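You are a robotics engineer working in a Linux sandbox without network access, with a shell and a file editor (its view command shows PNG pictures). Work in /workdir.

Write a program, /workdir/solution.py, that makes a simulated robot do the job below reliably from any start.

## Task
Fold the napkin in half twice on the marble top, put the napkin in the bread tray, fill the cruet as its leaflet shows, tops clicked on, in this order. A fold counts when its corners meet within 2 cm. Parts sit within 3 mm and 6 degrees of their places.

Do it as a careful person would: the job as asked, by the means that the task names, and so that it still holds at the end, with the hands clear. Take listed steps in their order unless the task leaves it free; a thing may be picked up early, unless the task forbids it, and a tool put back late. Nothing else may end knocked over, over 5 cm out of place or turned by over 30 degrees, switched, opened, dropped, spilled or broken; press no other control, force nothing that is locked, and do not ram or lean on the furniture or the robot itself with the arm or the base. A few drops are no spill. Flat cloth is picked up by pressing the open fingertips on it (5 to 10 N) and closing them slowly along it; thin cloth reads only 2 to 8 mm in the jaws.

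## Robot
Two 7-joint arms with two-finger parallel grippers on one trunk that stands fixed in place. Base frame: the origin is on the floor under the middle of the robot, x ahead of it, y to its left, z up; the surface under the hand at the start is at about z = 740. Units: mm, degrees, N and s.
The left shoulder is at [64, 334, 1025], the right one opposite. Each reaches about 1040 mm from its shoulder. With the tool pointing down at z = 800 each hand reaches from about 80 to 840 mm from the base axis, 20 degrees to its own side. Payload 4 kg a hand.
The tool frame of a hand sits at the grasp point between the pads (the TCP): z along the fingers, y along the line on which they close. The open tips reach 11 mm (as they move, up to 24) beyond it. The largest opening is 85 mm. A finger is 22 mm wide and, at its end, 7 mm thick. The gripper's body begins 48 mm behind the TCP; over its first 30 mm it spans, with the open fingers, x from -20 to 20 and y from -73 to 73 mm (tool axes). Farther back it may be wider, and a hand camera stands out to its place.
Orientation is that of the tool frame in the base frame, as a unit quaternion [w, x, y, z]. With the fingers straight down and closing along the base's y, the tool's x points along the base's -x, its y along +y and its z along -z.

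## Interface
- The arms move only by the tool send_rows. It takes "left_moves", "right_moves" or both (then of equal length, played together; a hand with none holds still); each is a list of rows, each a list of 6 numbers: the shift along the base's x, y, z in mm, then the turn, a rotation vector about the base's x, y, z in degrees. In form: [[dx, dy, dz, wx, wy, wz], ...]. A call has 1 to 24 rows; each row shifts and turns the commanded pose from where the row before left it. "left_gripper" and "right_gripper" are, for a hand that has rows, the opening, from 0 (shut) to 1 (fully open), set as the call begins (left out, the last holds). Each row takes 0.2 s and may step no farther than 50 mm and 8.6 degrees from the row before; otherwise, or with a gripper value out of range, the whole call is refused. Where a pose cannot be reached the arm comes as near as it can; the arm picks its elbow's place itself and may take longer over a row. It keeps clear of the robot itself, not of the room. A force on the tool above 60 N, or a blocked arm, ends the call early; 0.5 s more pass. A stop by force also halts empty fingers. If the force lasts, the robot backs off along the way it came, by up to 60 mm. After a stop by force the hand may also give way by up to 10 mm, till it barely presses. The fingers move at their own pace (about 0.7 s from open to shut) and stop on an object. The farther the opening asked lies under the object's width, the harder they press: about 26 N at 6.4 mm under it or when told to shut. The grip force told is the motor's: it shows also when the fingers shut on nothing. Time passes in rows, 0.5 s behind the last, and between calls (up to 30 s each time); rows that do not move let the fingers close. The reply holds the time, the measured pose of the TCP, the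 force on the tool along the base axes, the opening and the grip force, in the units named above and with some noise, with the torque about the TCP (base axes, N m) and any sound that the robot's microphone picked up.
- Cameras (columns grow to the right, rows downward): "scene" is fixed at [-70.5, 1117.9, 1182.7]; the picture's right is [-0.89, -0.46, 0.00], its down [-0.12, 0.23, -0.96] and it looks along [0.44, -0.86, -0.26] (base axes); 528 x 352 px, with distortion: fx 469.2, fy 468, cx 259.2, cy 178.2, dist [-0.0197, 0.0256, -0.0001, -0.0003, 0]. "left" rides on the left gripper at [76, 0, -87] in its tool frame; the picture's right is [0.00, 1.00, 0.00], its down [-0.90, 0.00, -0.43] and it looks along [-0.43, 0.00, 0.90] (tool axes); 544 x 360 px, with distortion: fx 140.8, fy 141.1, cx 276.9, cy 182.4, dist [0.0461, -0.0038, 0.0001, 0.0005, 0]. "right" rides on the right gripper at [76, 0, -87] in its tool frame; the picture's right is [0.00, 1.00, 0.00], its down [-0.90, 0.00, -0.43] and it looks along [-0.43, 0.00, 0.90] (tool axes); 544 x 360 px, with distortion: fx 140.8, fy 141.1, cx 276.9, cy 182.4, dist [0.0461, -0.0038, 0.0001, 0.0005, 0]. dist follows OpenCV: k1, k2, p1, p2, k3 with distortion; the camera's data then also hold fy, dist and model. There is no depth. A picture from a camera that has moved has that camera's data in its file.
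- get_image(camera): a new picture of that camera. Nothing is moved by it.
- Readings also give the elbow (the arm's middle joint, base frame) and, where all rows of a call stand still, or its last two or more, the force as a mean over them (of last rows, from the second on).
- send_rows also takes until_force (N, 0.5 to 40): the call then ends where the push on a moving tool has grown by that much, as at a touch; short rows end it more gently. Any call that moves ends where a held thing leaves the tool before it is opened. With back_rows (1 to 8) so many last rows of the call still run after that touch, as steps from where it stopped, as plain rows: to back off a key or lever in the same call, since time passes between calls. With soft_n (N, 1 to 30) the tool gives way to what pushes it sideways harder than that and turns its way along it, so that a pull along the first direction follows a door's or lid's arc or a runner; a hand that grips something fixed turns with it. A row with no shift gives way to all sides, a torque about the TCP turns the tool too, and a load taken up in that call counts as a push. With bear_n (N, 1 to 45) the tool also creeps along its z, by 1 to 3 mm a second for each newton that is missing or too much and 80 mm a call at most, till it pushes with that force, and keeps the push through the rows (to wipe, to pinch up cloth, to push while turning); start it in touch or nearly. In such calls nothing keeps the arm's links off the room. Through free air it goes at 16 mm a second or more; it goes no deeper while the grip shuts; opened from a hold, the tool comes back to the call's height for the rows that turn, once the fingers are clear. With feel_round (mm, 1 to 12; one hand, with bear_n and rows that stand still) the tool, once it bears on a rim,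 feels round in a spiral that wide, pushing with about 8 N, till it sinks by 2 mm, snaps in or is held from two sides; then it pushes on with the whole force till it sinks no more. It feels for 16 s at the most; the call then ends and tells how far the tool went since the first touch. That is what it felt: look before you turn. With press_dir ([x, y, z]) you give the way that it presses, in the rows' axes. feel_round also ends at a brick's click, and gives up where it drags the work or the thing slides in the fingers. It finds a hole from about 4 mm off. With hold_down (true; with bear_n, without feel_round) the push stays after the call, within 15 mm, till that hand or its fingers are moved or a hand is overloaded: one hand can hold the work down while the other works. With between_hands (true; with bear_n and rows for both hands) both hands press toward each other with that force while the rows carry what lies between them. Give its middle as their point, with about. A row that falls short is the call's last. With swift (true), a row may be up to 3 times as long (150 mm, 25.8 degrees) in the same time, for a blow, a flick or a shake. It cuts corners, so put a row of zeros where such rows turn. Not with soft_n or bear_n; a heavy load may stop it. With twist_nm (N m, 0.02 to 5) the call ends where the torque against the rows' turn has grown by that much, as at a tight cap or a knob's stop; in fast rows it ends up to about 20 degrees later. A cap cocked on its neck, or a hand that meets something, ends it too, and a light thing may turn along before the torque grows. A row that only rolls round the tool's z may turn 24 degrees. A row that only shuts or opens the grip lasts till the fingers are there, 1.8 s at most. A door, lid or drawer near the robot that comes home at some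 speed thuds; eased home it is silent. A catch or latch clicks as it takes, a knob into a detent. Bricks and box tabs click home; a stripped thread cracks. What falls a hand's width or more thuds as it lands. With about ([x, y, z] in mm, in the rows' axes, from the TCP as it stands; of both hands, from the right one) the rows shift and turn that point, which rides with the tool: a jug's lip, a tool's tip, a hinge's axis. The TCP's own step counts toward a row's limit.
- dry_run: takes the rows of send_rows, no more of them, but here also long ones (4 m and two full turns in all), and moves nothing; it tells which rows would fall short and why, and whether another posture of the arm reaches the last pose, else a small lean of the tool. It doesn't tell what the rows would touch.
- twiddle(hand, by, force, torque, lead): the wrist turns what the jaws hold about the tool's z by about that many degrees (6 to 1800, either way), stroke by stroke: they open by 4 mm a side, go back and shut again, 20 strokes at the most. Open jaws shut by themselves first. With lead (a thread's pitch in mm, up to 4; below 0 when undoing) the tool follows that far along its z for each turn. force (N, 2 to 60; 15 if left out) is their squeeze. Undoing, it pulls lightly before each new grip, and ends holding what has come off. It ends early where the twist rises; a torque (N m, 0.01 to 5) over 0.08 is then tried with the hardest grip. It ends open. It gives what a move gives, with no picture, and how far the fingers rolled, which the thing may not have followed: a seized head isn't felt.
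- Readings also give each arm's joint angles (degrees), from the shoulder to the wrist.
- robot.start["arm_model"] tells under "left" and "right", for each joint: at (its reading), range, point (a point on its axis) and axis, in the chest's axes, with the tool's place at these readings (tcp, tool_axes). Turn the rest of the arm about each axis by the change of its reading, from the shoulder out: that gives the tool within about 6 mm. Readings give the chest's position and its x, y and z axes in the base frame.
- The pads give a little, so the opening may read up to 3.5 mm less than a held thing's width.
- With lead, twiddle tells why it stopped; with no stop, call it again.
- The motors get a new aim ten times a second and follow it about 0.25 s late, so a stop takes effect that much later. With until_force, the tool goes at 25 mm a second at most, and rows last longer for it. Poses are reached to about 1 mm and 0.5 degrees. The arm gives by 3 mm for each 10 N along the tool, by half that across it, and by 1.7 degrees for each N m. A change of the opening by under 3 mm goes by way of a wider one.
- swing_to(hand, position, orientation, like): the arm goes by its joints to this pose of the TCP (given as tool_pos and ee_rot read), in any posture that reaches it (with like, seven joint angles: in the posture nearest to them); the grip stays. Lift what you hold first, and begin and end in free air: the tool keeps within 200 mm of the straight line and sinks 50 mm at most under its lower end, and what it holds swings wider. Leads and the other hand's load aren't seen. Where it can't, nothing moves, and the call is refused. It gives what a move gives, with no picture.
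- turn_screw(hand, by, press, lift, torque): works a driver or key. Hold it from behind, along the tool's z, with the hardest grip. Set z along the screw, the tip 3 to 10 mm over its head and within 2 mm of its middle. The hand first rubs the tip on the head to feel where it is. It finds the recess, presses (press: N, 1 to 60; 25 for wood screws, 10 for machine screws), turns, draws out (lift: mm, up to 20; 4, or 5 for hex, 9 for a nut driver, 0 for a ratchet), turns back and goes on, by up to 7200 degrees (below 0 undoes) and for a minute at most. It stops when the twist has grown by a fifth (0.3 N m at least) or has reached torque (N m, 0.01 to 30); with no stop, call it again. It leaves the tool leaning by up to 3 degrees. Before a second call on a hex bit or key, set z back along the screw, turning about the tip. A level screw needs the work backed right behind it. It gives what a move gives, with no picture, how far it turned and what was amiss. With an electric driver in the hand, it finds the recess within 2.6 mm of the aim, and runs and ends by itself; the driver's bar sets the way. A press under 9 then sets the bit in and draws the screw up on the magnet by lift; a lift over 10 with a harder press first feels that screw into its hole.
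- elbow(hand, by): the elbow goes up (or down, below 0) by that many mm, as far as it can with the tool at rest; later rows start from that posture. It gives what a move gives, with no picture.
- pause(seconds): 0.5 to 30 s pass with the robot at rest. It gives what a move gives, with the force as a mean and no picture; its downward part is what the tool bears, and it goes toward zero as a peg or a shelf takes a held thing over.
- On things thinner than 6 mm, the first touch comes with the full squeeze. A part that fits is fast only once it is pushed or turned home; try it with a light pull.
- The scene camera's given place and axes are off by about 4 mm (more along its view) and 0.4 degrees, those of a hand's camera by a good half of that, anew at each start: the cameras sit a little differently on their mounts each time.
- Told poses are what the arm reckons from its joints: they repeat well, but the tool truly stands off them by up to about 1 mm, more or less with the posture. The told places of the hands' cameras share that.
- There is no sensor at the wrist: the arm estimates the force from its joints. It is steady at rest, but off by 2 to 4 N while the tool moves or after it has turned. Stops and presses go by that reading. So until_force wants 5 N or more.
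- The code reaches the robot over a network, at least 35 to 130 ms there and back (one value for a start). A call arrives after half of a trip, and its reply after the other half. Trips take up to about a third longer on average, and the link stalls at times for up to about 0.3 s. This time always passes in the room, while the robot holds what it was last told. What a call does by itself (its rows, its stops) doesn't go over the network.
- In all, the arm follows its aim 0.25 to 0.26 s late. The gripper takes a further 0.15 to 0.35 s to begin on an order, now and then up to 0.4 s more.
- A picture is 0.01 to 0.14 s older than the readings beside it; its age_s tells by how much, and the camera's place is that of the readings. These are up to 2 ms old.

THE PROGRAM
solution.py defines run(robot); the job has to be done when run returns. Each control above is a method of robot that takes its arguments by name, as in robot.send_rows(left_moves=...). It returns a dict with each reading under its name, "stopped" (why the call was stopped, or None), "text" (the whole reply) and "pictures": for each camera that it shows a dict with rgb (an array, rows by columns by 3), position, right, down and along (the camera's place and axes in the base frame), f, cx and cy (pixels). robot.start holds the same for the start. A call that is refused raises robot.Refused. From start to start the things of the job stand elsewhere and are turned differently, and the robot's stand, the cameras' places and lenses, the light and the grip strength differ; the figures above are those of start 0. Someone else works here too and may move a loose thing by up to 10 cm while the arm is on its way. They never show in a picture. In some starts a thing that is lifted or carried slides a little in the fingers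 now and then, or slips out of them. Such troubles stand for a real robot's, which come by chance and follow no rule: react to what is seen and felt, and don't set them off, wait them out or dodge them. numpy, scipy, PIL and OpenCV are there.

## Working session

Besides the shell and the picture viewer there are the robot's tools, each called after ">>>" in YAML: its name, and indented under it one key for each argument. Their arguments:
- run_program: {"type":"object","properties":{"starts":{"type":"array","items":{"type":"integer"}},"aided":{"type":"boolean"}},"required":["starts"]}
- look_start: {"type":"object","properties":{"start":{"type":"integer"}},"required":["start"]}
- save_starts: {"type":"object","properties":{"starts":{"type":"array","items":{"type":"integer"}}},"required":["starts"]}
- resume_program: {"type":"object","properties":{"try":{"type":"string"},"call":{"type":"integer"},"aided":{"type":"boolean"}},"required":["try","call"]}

Start 0 reads:
clock: 0.0
left_tool_pos: [375.5, 20.5, 1009.6]
left_ee_rot: [0.0, 0.0, 1.0, 0.0]
left_contact_force: [0.0, 0.0, 0.0]
left_wrist_torque: [0.0, 0.0, 0.0]
left_finger_gap: 85.3
left_grasp_force: 0.1
left_joint angles: [49.4, 19.9, 7.2, 89.0, -2.6, 71.2, 138.2]
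left_elbow: [158.0, 223.9, 1419.9]
right_tool_pos: [427.1, -336.2, 1085.6]
right_ee_rot: [0.001, 0.0, 1.0, 0.0]
right_contact_force: [0.0, 0.0, 0.0]
right_wrist_torque: [0.0, 0.0, 0.0]
right_finger_gap: 85.3
right_grasp_force: 0.0
right_joint angles: [118.3, -34.6, 80.9, 92.5, 34.2, 93.0, 142.7]
right_elbow: [181.0, -531.1, 1374.9]
chest position: [0.2, 0.0, 1025.0]
chest axes: [[1.0, 0.0004, 0.0], [-0.0004, 1.0, 0.0], [0.0, 0.0, 1.0]]
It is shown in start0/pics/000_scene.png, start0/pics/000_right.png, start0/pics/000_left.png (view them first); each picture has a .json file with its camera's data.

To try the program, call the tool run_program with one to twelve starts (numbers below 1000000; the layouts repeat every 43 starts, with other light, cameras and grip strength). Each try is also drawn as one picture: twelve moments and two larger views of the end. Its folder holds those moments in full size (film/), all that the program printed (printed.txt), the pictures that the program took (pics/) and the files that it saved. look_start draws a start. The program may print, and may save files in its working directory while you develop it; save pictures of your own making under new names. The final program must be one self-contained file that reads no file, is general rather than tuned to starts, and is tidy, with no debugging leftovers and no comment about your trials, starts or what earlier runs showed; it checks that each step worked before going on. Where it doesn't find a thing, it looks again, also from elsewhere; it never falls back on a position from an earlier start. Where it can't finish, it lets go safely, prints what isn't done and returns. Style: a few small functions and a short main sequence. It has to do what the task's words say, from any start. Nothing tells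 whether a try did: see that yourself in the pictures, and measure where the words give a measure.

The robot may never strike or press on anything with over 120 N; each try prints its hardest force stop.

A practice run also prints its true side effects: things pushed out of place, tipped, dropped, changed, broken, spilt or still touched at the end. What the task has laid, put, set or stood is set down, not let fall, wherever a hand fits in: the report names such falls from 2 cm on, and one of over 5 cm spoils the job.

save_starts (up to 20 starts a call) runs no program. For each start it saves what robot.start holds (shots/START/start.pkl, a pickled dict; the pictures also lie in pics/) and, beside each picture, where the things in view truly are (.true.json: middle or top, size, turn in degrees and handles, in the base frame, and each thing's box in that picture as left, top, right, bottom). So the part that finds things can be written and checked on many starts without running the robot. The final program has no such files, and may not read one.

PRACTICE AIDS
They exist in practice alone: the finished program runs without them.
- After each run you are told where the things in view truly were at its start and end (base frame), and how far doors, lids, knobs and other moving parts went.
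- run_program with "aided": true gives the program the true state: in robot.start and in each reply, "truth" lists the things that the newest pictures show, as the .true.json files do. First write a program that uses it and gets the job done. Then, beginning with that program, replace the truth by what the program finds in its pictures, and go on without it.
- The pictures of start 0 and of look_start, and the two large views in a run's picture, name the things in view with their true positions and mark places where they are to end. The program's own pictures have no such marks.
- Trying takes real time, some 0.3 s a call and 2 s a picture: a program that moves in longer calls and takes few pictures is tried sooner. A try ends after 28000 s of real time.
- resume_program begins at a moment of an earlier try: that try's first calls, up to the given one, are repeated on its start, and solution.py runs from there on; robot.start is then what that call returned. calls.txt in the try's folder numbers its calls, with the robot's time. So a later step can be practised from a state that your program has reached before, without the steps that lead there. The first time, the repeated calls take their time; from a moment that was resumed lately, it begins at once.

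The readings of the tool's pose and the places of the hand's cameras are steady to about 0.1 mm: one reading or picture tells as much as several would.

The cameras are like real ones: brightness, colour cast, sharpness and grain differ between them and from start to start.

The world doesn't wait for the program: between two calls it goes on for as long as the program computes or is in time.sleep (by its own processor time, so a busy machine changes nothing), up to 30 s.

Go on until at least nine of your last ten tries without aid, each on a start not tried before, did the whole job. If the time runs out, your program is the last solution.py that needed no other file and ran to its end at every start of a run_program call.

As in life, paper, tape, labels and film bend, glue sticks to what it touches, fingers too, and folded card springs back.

```bash
cd /workdir; ls -laR . | head -50; for f in start0/pics/*.json; do echo $f; cat $f; echo; done; nproc; free -g; python3 --version
```

```text
.:
total 16
drwxr-xr-x  4 agent agent 4096 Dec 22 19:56 .
drwxr-xr-x 22 root  root  4096 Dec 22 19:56 ..
drwxr-xr-x  2 agent agent 4096 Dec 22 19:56 pics
drwxr-xr-x  3 agent agent 4096 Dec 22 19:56 start0

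./pics:
total 8
drwxr-xr-x 2 agent agent 4096 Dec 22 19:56 .
drwxr-xr-x 4 agent agent 4096 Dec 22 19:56 ..

./start0:
total 12
drwxr-xr-x 3 agent agent 4096 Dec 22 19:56 .
drwxr-xr-x 4 agent agent 4096 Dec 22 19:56 ..
drwxr-xr-x 2 agent agent 4096 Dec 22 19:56 pics

./start0/pics:
total 872
drwxr-xr-x 2 agent agent   4096 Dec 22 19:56 .
drwxr-xr-x 3 agent agent   4096 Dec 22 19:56 ..
-rw-r--r-- 1 agent agent    271 Jan  1  1970 000_left.json
-rw-r--r-- 1 agent agent 315090 Jan  1  1970 000_left.png
-rw-r--r-- 1 agent agent    274 Jan  1  1970 000_right.json
-rw-r--r-- 1 agent agent 254234 Jan  1  1970 000_right.png
-rw-r--r-- 1 agent agent    276 Jan  1  1970 000_scene.json
-rw-r--r-- 1 agent agent 297948 Jan  1  1970 000_scene.png
start0/pics/000_left.json
{"position": [301.5, 20.1, 1096.3], "right": [-0.0002, 1.0, -0.0023], "down": [0.9028, 0.0012, 0.4302], "along": [0.4302, -0.002, -0.9028], "f": 140.8, "cx": 276.9, "cy": 182.4, "fy": 141.1, "dist": [0.0461, -0.0038, 0.0001, 0.0005, 0], "model": "radial", "age_s": 0.119}
start0/pics/000_right.json
{"position": [351.3, -335.8, 1172.2], "right": [0.0008, 1.0, -0.0009], "down": [0.9023, -0.0003, 0.4312], "along": [0.4312, -0.0011, -0.9023], "f": 140.8, "cx": 276.9, "cy": 182.4, "fy": 141.1, "dist": [0.0461, -0.0038, 0.0001, 0.0005, 0], "model": "radial", "age_s": 0.114}
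start0/pics/000_scene.json
{"position": [-70.5, 1117.9, 1182.7], "right": [-0.8874, -0.461, 0.0], "down": [-0.1221, 0.235, -0.9643], "along": [0.4445, -0.8557, -0.2648], "f": 469.2, "cx": 259.2, "cy": 178.2, "fy": 468.0, "dist": [-0.0197, 0.0256, -0.0001, -0.0003, 0], "model": "radial", "age_s": 0.112}
2
               total        used        free      shared  buff/cache   available
Mem:               3           0           3           0           0           3
Swap:              0           0           0
Python 3.13.15
```

View /workdir/start0/pics/000_scene.png

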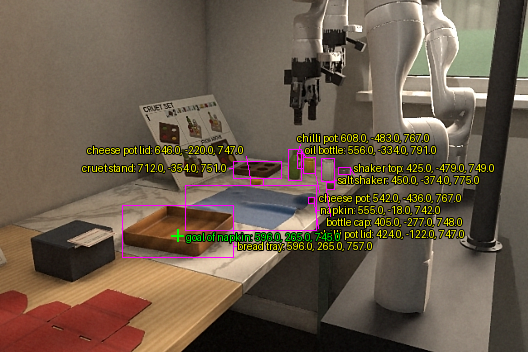

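View /workdir/start0/pics/000_right.png

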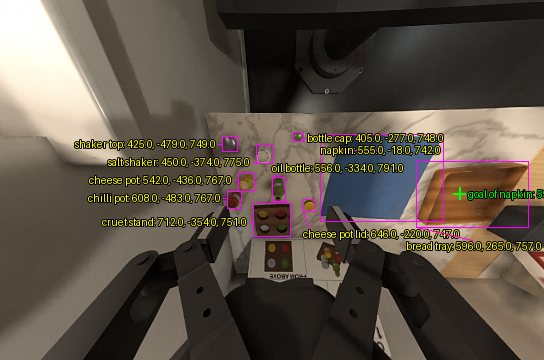

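View /workdir/start0/pics/000_left.png

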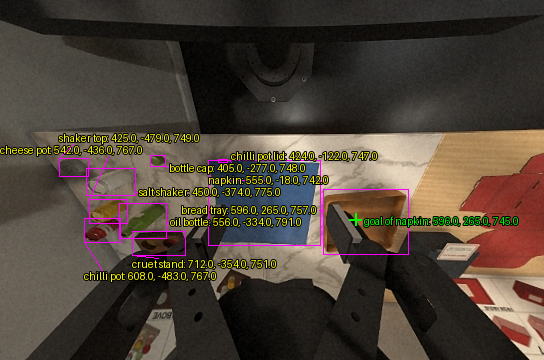

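>>> save_starts:
  starts: [0,1,2,3,4,5,6,7,8,9,10,11,12,13,14,15,16,17,18,19]

```text
shots/0: start.pkl, pics/000_scene.true.json, pics/000_right.true.json, pics/000_left.true.json
shots/1: start.pkl, pics/000_scene.true.json, pics/000_right.true.json, pics/000_left.true.json
shots/2: start.pkl, pics/000_scene.true.json, pics/000_right.true.json, pics/000_left.true.json
shots/3: start.pkl, pics/000_scene.true.json, pics/000_right.true.json, pics/000_left.true.json
shots/4: start.pkl, pics/000_scene.true.json, pics/000_right.true.json, pics/000_left.true.json
shots/5: start.pkl, pics/000_scene.true.json, pics/000_right.true.json, pics/000_left.true.json
shots/6: start.pkl, pics/000_scene.true.json, pics/000_right.true.json, pics/000_left.true.json
shots/7: start.pkl, pics/000_scene.true.json, pics/000_right.true.json, pics/000_left.true.json
shots/8: start.pkl, pics/000_scene.true.json, pics/000_right.true.json, pics/000_left.true.json
shots/9: start.pkl, pics/000_scene.true.json, pics/000_right.true.json, pics/000_left.true.json
shots/10: start.pkl, pics/000_scene.true.json, pics/000_right.true.json, pics/000_left.true.json
shots/11: start.pkl, pics/000_scene.true.json, pics/000_right.true.json, pics/000_left.true.json
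shots/12: start.pkl, pics/000_scene.true.json, pics/000_right.true.json, pics/000_left.true.json
shots/13: start.pkl, pics/000_scene.true.json, pics/000_right.true.json, pics/000_left.true.json
shots/14: start.pkl, pics/000_scene.true.json, pics/000_right.true.json, pics/000_left.true.json
shots/15: start.pkl, pics/000_scene.true.json, pics/000_right.true.json, pics/000_left.true.json
shots/16: start.pkl, pics/000_scene.true.json, pics/000_right.true.json, pics/000_left.true.json
shots/17: start.pkl, pics/000_scene.true.json, pics/000_right.true.json, pics/000_left.true.json
shots/18: start.pkl, pics/000_scene.true.json, pics/000_right.true.json, pics/000_left.true.json
shots/19: start.pkl, pics/000_scene.true.json, pics/000_right.true.json, pics/000_left.true.json
```

```bash
cd /workdir; ls -R shots/0; cat shots/0/pics/000_right.true.json; echo; python3 -c "
import pickle
d=pickle.load(open('shots/0/start.pkl','rb'))
for k,v in d.items():
    if k=='pictures':
        for c,p in v.items(): print(c,{a:(b if a!='rgb' else b.shape) for a,b in p.items()})
    else: print(k,':',v)
"; pip list 2>/dev/null
```

```text
shots/0:
pics
start.pkl

shots/0/pics:
000_left.json
000_left.png
000_left.true.json
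000_right.json
000_right.png
000_right.true.json
000_scene.json
000_scene.png
000_scene.true.json
{"time_s": 0.0, "things": [{"name": "napkin", "centre": [555.0, -18.0, 742.0], "corners": [[403.0, -151.0, 754.0], [697.0, -172.0, 741.0], [710.0, 123.0, 741.0], [413.0, 131.0, 741.0]], "top_z": 757.0, "own_corners": [[413.0, 131.0, 741.0], [403.0, -151.0, 754.0], [697.0, -172.0, 741.0], [710.0, 123.0, 741.0]], "lies_open": 0.99, "box": [320, 134, 443, 221]}, {"name": "marble top", "top": [693.0, -65.0, 740.0], "size": [920.0, 675.0], "yaw": -90.0}, {"name": "tray", "top": [596.0, 265.0, 745.0], "size": [190.0, 190.0], "yaw": -83.0}, {"name": "cruet stand", "centre": [712.0, -354.0, 751.0], "size": [132.0, 132.0, 22.0], "yaw": -87.0, "tilt": 0, "foot_top_z": [740.0, 762.0], "box": [253, 203, 290, 236]}, {"name": "oil bottle", "centre": [556.0, -334.0, 791.0], "size": [40.0, 40.0, 102.0], "yaw": -45.0, "tilt": 0, "foot_top_z": [740.0, 842.0], "box": [272, 177, 285, 201]}, {"name": "salt shaker", "centre": [450.0, -374.0, 775.0], "size": [40.0, 40.0, 70.0], "yaw": 77.0, "tilt": 0, "foot_top_z": [740.0, 810.0], "box": [256, 144, 272, 163]}, {"name": "chilli pot", "centre": [608.0, -483.0, 767.0], "size": [40.0, 40.0, 54.0], "yaw": -166.0, "tilt": 0, "foot_top_z": [740.0, 794.0], "box": [227, 191, 241, 208]}, {"name": "cheese pot", "centre": [542.0, -436.0, 767.0], "size": [40.0, 40.0, 54.0], "yaw": 86.0, "tilt": 0, "foot_top_z": [740.0, 794.0], "box": [238, 173, 254, 191]}, {"name": "bottle cap", "centre": [405.0, -277.0, 748.0], "size": [24.0, 24.0, 17.0], "yaw": -30.0, "tilt": 0, "foot_top_z": [740.0, 757.0], "box": [293, 132, 303, 141]}, {"name": "shaker top", "centre": [425.0, -479.0, 749.0], "size": [41.0, 41.0, 18.0], "yaw": 171.0, "tilt": 0, "foot_top_z": [740.0, 758.0],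 "box": [222, 136, 237, 151]}, {"name": "chilli pot lid", "centre": [424.0, -122.0, 747.0], "size": [41.0, 41.0, 14.0], "yaw": -141.0, "tilt": 0, "foot_top_z": [740.0, 754.0]}, {"name": "cheese pot lid", "centre": [646.0, -220.0, 747.0], "size": [41.0, 41.0, 14.0], "yaw": 68.0, "tilt": 0, "foot_top_z": [740.0, 754.0], "box": [303, 199, 315, 211]}, {"name": "bread tray", "centre": [596.0, 265.0, 757.0], "size": [200.0, 200.0, 35.0], "yaw": -83.0, "tilt": 0, "foot_top_z": [740.0, 775.0], "box": [416, 161, 528, 227]}]}
stopped : None
text : clock: 0.0
left_tool_pos: [375.5, 20.5, 1009.6]
left_ee_rot: [0.0, 0.0, 1.0, 0.0]
left_contact_force: [0.0, 0.0, 0.0]
left_wrist_torque: [0.0, 0.0, 0.0]
left_finger_gap: 85.3
left_grasp_force: 0.1
left_joint angles: [49.4, 19.9, 7.2, 89.0, -2.6, 71.2, 138.2]
left_elbow: [158.0, 223.9, 1419.9]
right_tool_pos: [427.1, -336.2, 1085.6]
right_ee_rot: [0.001, 0.0, 1.0, 0.0]
right_contact_force: [0.0, 0.0, 0.0]
right_wrist_torque: [0.0, 0.0, 0.0]
right_finger_gap: 85.3
right_grasp_force: 0.0
right_joint angles: [118.3, -34.6, 80.9, 92.5, 34.2, 93.0, 142.7]
right_elbow: [181.0, -531.1, 1374.9]
chest position: [0.2, 0.0, 1025.0]
chest axes: [[1.0, 0.0004, 0.0], [-0.0004, 1.0, 0.0], [0.0, 0.0, 1.0]]
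clock : 0.0
left_tool_pos : [375.5, 20.5, 1009.6]
left_ee_rot : [0.0, 0.0, 1.0, 0.0]
left_contact_force : [0.0, 0.0, 0.0]
left_wrist_torque : [0.0, 0.0, 0.0]
left_finger_gap : 85.3
left_grasp_force : 0.1
left_joint angles : [49.4, 19.9, 7.2, 89.0, -2.6, 71.2, 138.2]
left_elbow : [158.0, 223.9, 1419.9]
right_tool_pos : [427.1, -336.2, 1085.6]
right_ee_rot : [0.001, 0.0, 1.0, 0.0]
right_contact_force : [0.0, 0.0, 0.0]
right_wrist_torque : [0.0, 0.0, 0.0]
right_finger_gap : 85.3
right_grasp_force : 0.0
right_joint angles : [118.3, -34.6, 80.9, 92.5, 34.2, 93.0, 142.7]
right_elbow : [181.0, -531.1, 1374.9]
chest position : [0.2, 0.0, 1025.0]
chest axes : [[1.0, 0.0004, 0.0], [-0.0004, 1.0, 0.0], [0.0, 0.0, 1.0]]
scene {'position': array([ -70.5, 1117.9, 1182.7]), 'right': array([-0.8874, -0.461 ,  0.    ]), 'down': array([-0.1221,  0.235 , -0.9643]), 'along': array([ 0.4445, -0.8557, -0.2648]), 'f': 469.2, 'cx': 259.2, 'cy': 178.2, 'fy': 468.0, 'dist': array([-0.0197,  0.0256, -0.0001, -0.0003,  0.    ]), 'model': 'radial', 'age_s': 0.112, 'rgb': (352, 528, 3)}
right {'position': array([ 351.3, -335.8, 1172.2]), 'right': array([ 8.e-04,  1.e+00, -9.e-04]), 'down': array([ 9.023e-01, -3.000e-04,  4.312e-01]), 'along': array([ 0.4312, -0.0011, -0.9023]), 'f': 140.8, 'cx': 276.9, 'cy': 182.4, 'fy': 141.1, 'dist': array([ 0.0461, -0.0038,  0.0001,  0.0005,  0.    ]), 'model': 'radial', 'age_s': 0.114, 'rgb': (360, 544, 3)}
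left {'position': array([ 301.5,   20.1, 1096.3]), 'right': array([-2.0e-04,  1.0e+00, -2.3e-03]), 'down': array([0.9028, 0.0012, 0.4302]), 'along': array([ 0.4302, -0.002 , -0.9028]), 'f': 140.8, 'cx': 276.9, 'cy': 182.4, 'fy': 141.1, 'dist': array([ 0.0461, -0.0038,  0.0001,  0.0005,  0.    ]), 'model': 'radial', 'age_s': 0.119, 'rgb': (360, 544, 3)}
arm_model : {'left': {'at': [49.36, 19.92, 7.15, 88.96, -2.59, 71.23, 138.17], 'range': [[-175.0, 175.0], [-126.0, 126.0], [-175.0, 175.0], [2.0, 145.0], [-175.0, 175.0], [-117.0, 117.0], [-175.0, 175.0]], 'point': [[60.0, 330.0, -128.4], [64.1, 333.5, 0.0], [115.6, 283.2, 197.8], [158.0, 224.2, 395.3], [300.8, 87.9, 328.1], [375.5, 20.9, 294.1], [375.4, 20.6, 126.7]], 'axis': [[0.0, 0.0, -1.0], [0.7588, 0.6513, 0.0], [0.2219, -0.2586, 0.9401], [0.6767, 0.7351, 0.0424], [0.7059, -0.6314, -0.321], [0.6666, 0.7455, -0.0003], [0.0005, -0.0008, -1.0]], 'slides': [False, False, False, False, False, False, False], 'tcp': [375.5, 20.5, -15.4], 'tool_axes': [[-1.0, -0.0004, -0.0005], [-0.0004, 1.0, -0.0008], [0.0005, -0.0008, -1.0]]}, 'right': {'at': [118.28, -34.63, 80.88, 92.54, 34.21, 92.98, 142.73], 'range': [[-175.0, 175.0], [-126.0, 126.0], [-175.0, 175.0], [2.0, 145.0], [-175.0, 175.0], [-117.0, 117.0], [-175.0, 175.0]], 'point': [[60.0, -330.0, -128.4], [64.7, -327.5, 0.0], [127.0, -429.7, 173.1], [180.3, -530.9, 349.8], [342.7, -400.9, 364.5], [426.8, -336.7, 370.2], [426.9, -336.5, 202.7]], 'axis': [[0.0, 0.0, 1.0], [-0.8806, -0.4738, 0.0], [-0.2693, 0.5004, -0.8228], [-0.5245, 0.6404, 0.5611], [-0.795, -0.6042, -0.0535], [-0.6051, 0.7962, -0.0004], [-0.0015, -0.0006, 1.0]], 'slides': [False, False, False, False, False, False, False], 'tcp': [427.1, -336.4, 60.7], 'tool_axes': [[-1.0, 0.0006, -0.0015], [0.0006, 1.0, 0.0006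], [0.0015, 0.0006, -1.0]]}}
```

```bash
cd /workdir; mkdir -p v; cat > up.py <<'E'
import sys
from PIL import Image
# up.py out scale files...
out=sys.argv[1]; s=float(sys.argv[2]); fs=sys.argv[3:]
ims=[Image.open(f).convert('RGB') for f in fs]
ims=[i.resize((int(i.width*s),int(i.height*s)),Image.LANCZOS) for i in ims]
import math
nc=1 if len(ims)==1 else (2 if len(ims)<=6 else 3)
w=max(i.width for i in ims);h=max(i.height for i in ims)
o=Image.new('RGB',(w*nc,h*math.ceil(len(ims)/nc)))
for k,i in enumerate(ims): o.paste(i,((k%nc)*w,(k//nc)*h))
o.save(out)
E
python3 up.py v/a.png 3 shots/0/pics/000_scene.png; python3 up.py v/b.png 3 shots/0/pics/000_right.png; python3 up.py v/c.png 1 shots/{1,2,3,4,5,6,7,8,9,10,11,12}/pics/000_scene.png;  python3 -c "import cv2,scipy,numpy;print(cv2.__version__,scipy.__version__,numpy.__version__)"
```

```text
4.12.0 1.16.1 2.3.5
```

View /workdir/v/a.png

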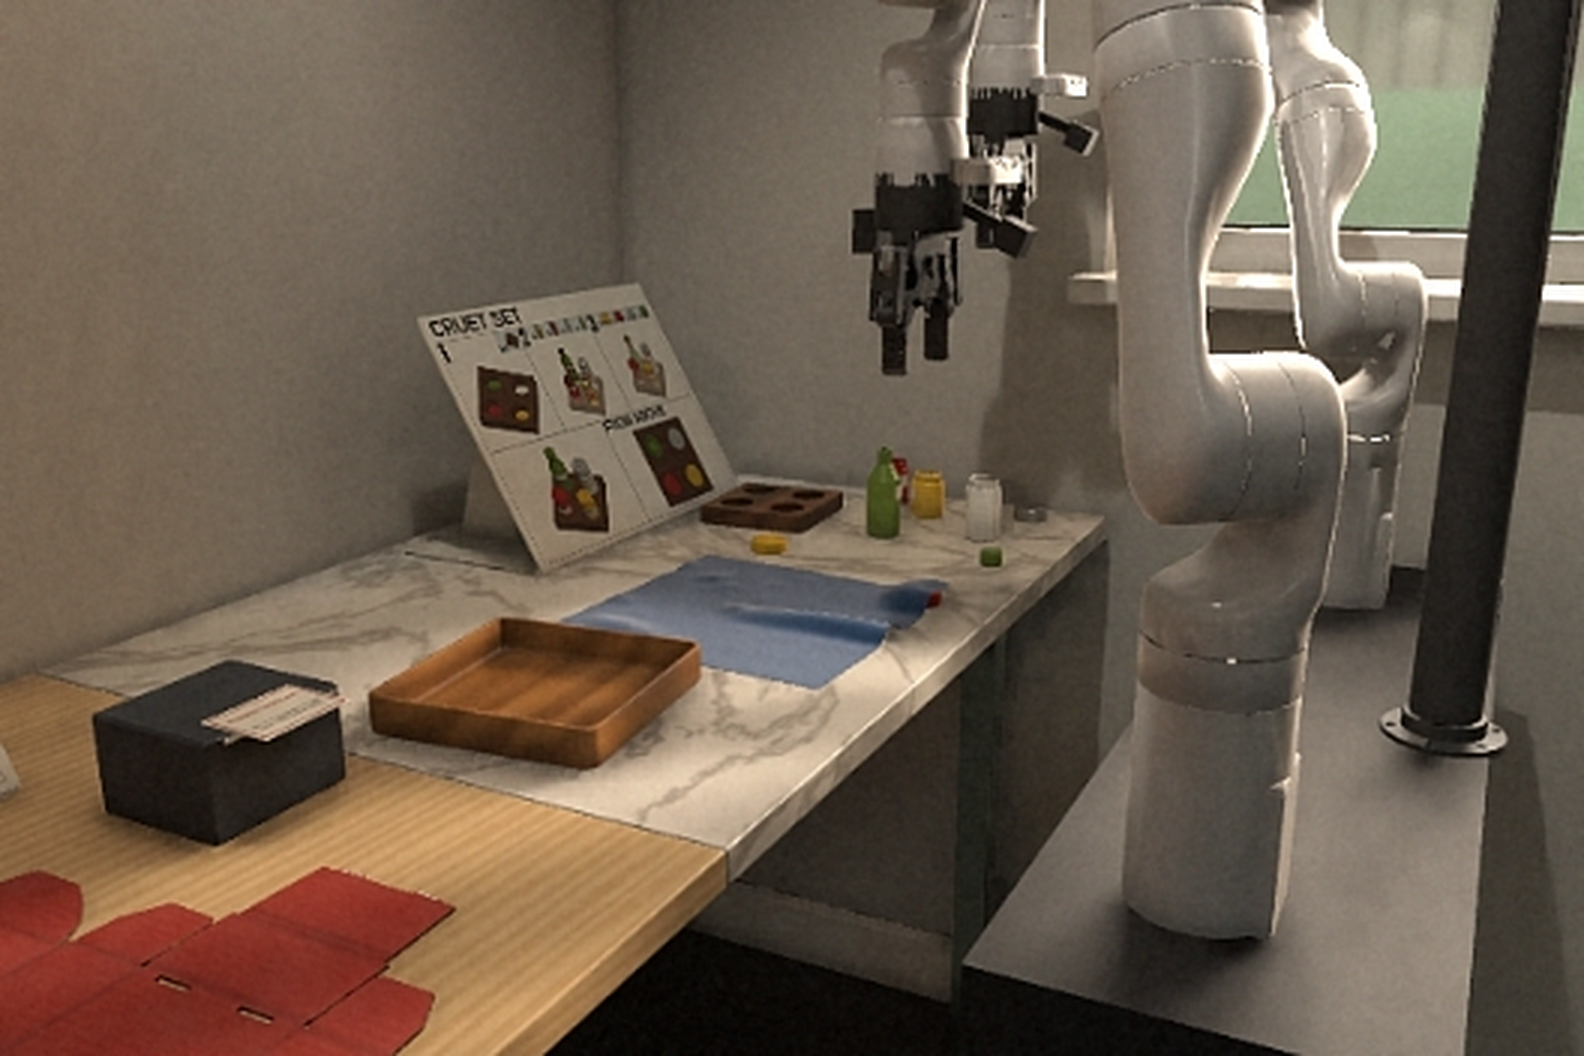

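View /workdir/v/b.png

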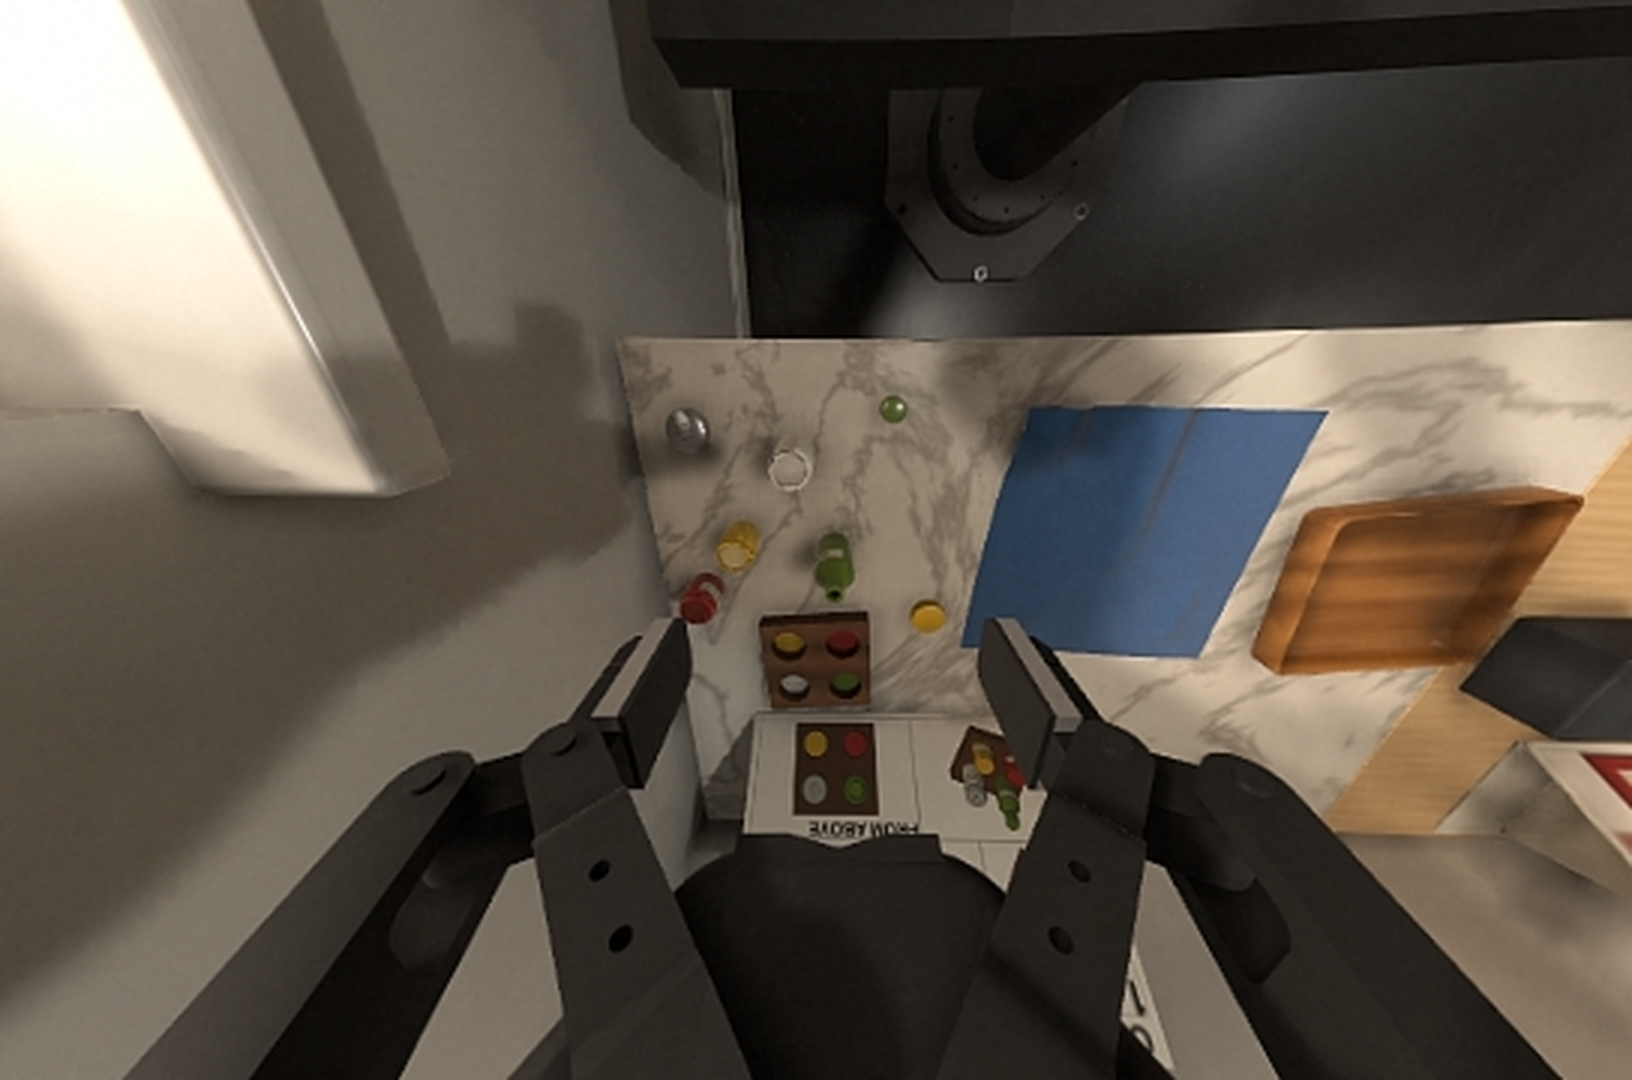

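View /workdir/v/c.png

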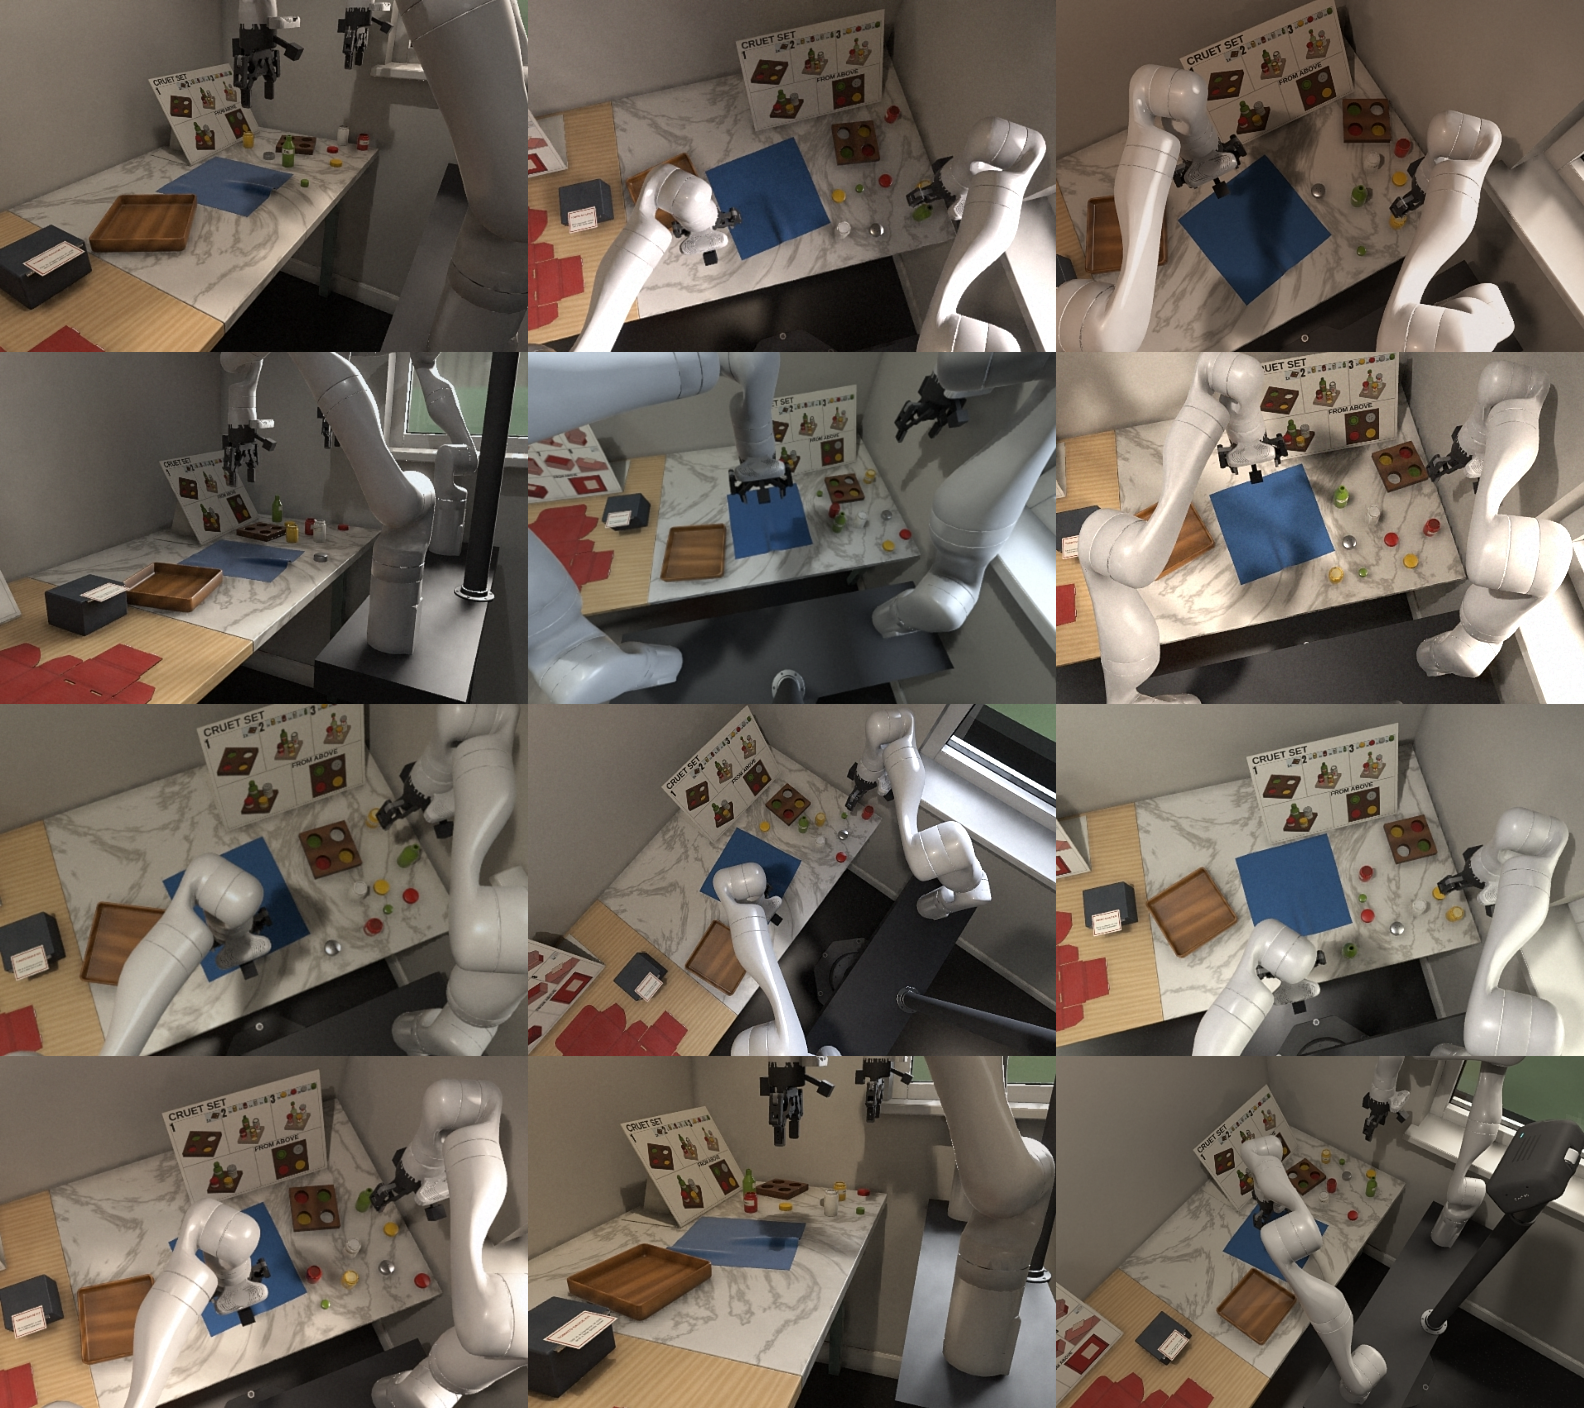

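>>> save_starts:
  starts: [20,21,22,23,24,25,26,27,28,29,30,31,32,33,34,35,36,37,38,39]

```text
shots/20: start.pkl, pics/000_scene.true.json, pics/000_right.true.json, pics/000_left.true.json
shots/21: start.pkl, pics/000_scene.true.json, pics/000_right.true.json, pics/000_left.true.json
shots/22: start.pkl, pics/000_scene.true.json, pics/000_right.true.json, pics/000_left.true.json
shots/23: start.pkl, pics/000_scene.true.json, pics/000_right.true.json, pics/000_left.true.json
shots/24: start.pkl, pics/000_scene.true.json, pics/000_right.true.json, pics/000_left.true.json
shots/25: start.pkl, pics/000_scene.true.json, pics/000_right.true.json, pics/000_left.true.json
shots/26: start.pkl, pics/000_scene.true.json, pics/000_right.true.json, pics/000_left.true.json
shots/27: start.pkl, pics/000_scene.true.json, pics/000_right.true.json, pics/000_left.true.json
shots/28: start.pkl, pics/000_scene.true.json, pics/000_right.true.json, pics/000_left.true.json
shots/29: start.pkl, pics/000_scene.true.json, pics/000_right.true.json, pics/000_left.true.json
shots/30: start.pkl, pics/000_scene.true.json, pics/000_right.true.json, pics/000_left.true.json
shots/31: start.pkl, pics/000_scene.true.json, pics/000_right.true.json, pics/000_left.true.json
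shots/32: start.pkl, pics/000_scene.true.json, pics/000_right.true.json, pics/000_left.true.json
shots/33: start.pkl, pics/000_scene.true.json, pics/000_right.true.json, pics/000_left.true.json
shots/34: start.pkl, pics/000_scene.true.json, pics/000_right.true.json, pics/000_left.true.json
shots/35: start.pkl, pics/000_scene.true.json, pics/000_right.true.json, pics/000_left.true.json
shots/36: start.pkl, pics/000_scene.true.json, pics/000_right.true.json, pics/000_left.true.json
shots/37: start.pkl, pics/000_scene.true.json, pics/000_right.true.json, pics/000_left.true.json
shots/38: start.pkl, pics/000_scene.true.json, pics/000_right.true.json, pics/000_left.true.json
shots/39: start.pkl, pics/000_scene.true.json, pics/000_right.true.json, pics/000_left.true.json
```

>>> save_starts:
  starts: [40,41,42,43,44,45,86,87]

```text
shots/40: start.pkl, pics/000_scene.true.json, pics/000_right.true.json, pics/000_left.true.json
shots/41: start.pkl, pics/000_scene.true.json, pics/000_right.true.json, pics/000_left.true.json
shots/42: start.pkl, pics/000_scene.true.json, pics/000_right.true.json, pics/000_left.true.json
shots/43: start.pkl, pics/000_scene.true.json, pics/000_right.true.json, pics/000_left.true.json
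shots/44: start.pkl, pics/000_scene.true.json, pics/000_right.true.json, pics/000_left.true.json
shots/45: start.pkl, pics/000_scene.true.json, pics/000_right.true.json, pics/000_left.true.json
shots/86: start.pkl, pics/000_scene.true.json, pics/000_right.true.json, pics/000_left.true.json
shots/87: start.pkl, pics/000_scene.true.json, pics/000_right.true.json, pics/000_left.true.json
```

```bash
cd /workdir; cat > tr.py <<'E'
import json,glob,pickle,numpy as np
def truth(s):
    T={}
    for c in ['scene','right','left']:
        for t in json.load(open(f'shots/{s}/pics/000_{c}.true.json'))['things']:
            T[t['name']]=t
    return T
def start(s): return pickle.load(open(f'shots/{s}/start.pkl','rb'))
E
python3 -c "
from tr import *
for s in list(range(46))+[86,87]:
    T=truth(s);d=start(s)
    n=T['napkin'];c=np.array(n['own_corners'])
    sides=[int(np.linalg.norm(c[i]-c[(i+1)%4])) for i in range(4)]
    print(s,'mar',T['marble top']['top'],T['marble top']['yaw'],'nap',n['centre'],sides,n['top_z'],n['lies_open'],'tray',T['bread tray']['centre'][:2],T['bread tray']['yaw'],T['bread tray']['size'],'stand',T['cruet stand']['centre'][:2],T['cruet stand']['yaw'],len(T), d['left_tool_pos'],d['right_tool_pos'],d['chest position'])
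"
cat > lay.py <<'E'
from tr import *
import cv2
W=400;H=330
def P(p): return (int((450-p[1])*0.37),int((1100-p[0])*0.37))
def rect(c,s,yaw):
    a=np.radians(yaw);u=np.array([np.cos(a),np.sin(a)]);v=np.array([-u[1],u[0]])
    return [np.array(c[:2])+i*u*s[0]/2+j*v*s[1]/2 for i,j in [(1,1),(1,-1),(-1,-1),(-1,1)]]
col={'oil bottle':(0,160,0),'salt shaker':(120,120,120),'chilli pot':(0,0,220),'cheese pot':(0,200,220),'bottle cap':(0,160,0),'shaker top':(120,120,120),'chilli pot lid':(0,0,220),'cheese pot lid':(0,200,220)}
ims=[]
for s in range(43):
    T=truth(s);im=np.full((H,W,3),255,np.uint8)
    for n,k,c in [('marble top','top',(0,0,0)),('bread tray','centre',(0,100,200)),('cruet stand','centre',(0,50,100))]:
        t=T[n];cv2.polylines(im,[np.array([P(p) for p in rect(t[k],t['size'],t['yaw'])])],True,c,1,cv2.LINE_AA)
    cv2.polylines(im,[np.array([P(p) for p in T['napkin']['own_corners']])],True,(255,0,0),1,cv2.LINE_AA)
    for n in col:
        if n in T:
            t=T[n];cv2.circle(im,P(t['centre']),int(t['size'][0]/2*.37),col[n],-1 if t['size'][2]>30 else 1,cv2.LINE_AA)
    cv2.putText(im,str(s),(5,20),0,.6,(0,0,0))
    ims.append(im)
ims+= [ims[0]*0]*5
for k in range(3):
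    cv2.imwrite(f'v/lay{k}.png',np.vstack([np.hstack(ims[k*16+r*4:k*16+r*4+4]) for r in range(4)]))
E
python3 lay.py
```

```text
0 mar [693.0, -65.0, 740.0] -90.0 nap [555.0, -18.0, 742.0] [282, 295, 295, 297] 757.0 0.99 tray [596.0, 265.0] -83.0 [200.0, 200.0, 35.0] stand [712.0, -354.0] -87.0 13 [375.5, 20.5, 1009.6] [427.1, -336.2, 1085.6] [0.2, 0.0, 1025.0]
1 mar [743.0, -15.0, 740.0] -90.0 nap [700.0, 29.0, 741.0] [282, 297, 297, 296] 757.0 1.0 tray [716.0, 318.0] -57.0 [200.0, 200.0, 35.0] stand [659.0, -338.0] -161.0 13 [526.5, 134.4, 1031.0] [460.5, -288.5, 1057.7] [0.0, -0.1, 1024.8]
2 mar [743.0, -115.0, 740.0] -90.0 nap [652.0, -69.0, 741.0] [283, 297, 298, 296] 757.0 1.0 tray [719.0, 214.0] -76.0 [200.0, 200.0, 35.0] stand [753.0, -374.0] -7.0 14 [537.6, 79.2, 999.3] [474.8, -421.6, 1055.2] [-0.0, 0.0, 1024.8]
3 mar [593.0, -65.0, 740.0] -90.0 nap [501.0, -23.0, 741.0] [282, 297, 297, 296] 757.0 1.0 tray [642.0, 278.0] -111.0 [200.0, 200.0, 35.0] stand [631.0, -440.0] -118.0 13 [543.5, 5.3, 1071.0] [303.8, -346.1, 1016.1] [-0.1, 0.0, 1024.8]
4 mar [643.0, -15.0, 740.0] -90.0 nap [571.0, 44.0, 741.0] [283, 297, 297, 297] 757.0 1.0 tray [591.0, 344.0] -78.0 [200.0, 200.0, 35.0] stand [644.0, -218.0] -98.0 13 [534.8, 96.1, 984.2] [439.6, -320.5, 1054.4] [0.1, 0.1, 1024.7]
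5 mar [593.0, -65.0, 740.0] -90.0 nap [500.0, -19.0, 741.0] [283, 298, 297, 297] 756.0 0.99 tray [393.0, 248.0] -95.0 [200.0, 200.0, 35.0] stand [580.0, -349.0] -90.0 13 [375.4, -14.0, 1028.7] [459.5, -438.4, 1088.1] [0.1, -0.0, 1024.9]
6 mar [593.0, -15.0, 740.0] -90.0 nap [525.0, 22.0, 741.0] [283, 297, 297, 297] 757.0 1.0 tray [542.0, 316.0] -70.0 [200.0, 200.0, 35.0] stand [617.0, -392.0] 98.0 14 [542.4, 23.2, 1060.6] [431.5, -410.9, 1050.8] [-0.0, -0.1, 1024.9]
7 mar [593.0, -115.0, 740.0] -90.0 nap [508.0, -53.0, 741.0] [283, 298, 295, 296] 757.0 0.99 tray [506.0, 230.0] -119.0 [200.0, 200.0, 35.0] stand [559.0, -343.0] -94.0 14 [376.4, -11.9, 1018.0] [467.5, -418.3, 1063.1] [0.1, 0.1, 1024.7]
8 mar [743.0, -65.0, 740.0] -90.0 nap [675.0, -24.0, 741.0] [283, 297, 297, 296] 757.0 1.0 tray [561.0, 279.0] -83.0 [200.0, 200.0, 35.0] stand [740.0, -348.0] -96.0 13 [537.0, 83.7, 987.5] [490.8, -390.4, 1014.7] [0.1, 0.1, 1024.9]Traceback (most recent call last):
  File "<string>", line 7, in <module>
    print(s,'mar',T['marble top']['top'],T['marble top']['yaw'],'nap',n['centre'],sides,n['top_z'],n['lies_open'],'tray',T['bread tray']['centre'][:2],T['bread tray']['yaw'],T['bread tray']['size'],'stand',T['cruet stand']['centre'][:2],T['cruet stand']['yaw'],len(T), d['left_tool_pos'],d['right_tool_pos'],d['chest position'])
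                                                                                                                         ~^^^^^^^^^^^^^^
KeyError: 'bread tray'
Traceback (most recent call last):
  File "/workdir/lay.py", line 13, in <module>
    t=T[n];cv2.polylines(im,[np.array([P(p) for p in rect(t[k],t['size'],t['yaw'])])],True,c,1,cv2.LINE_AA)
      ~^^^
KeyError: 'bread tray'
```

View /workdir/v/lay0.png

```text
The path /workdir/v/lay0.png does not exist. Please provide a valid path.
```

View /workdir/v/lay1.png

```text
The path /workdir/v/lay1.png does not exist. Please provide a valid path.
```

View /workdir/v/lay2.png

```text
The path /workdir/v/lay2.png does not exist. Please provide a valid path.
```

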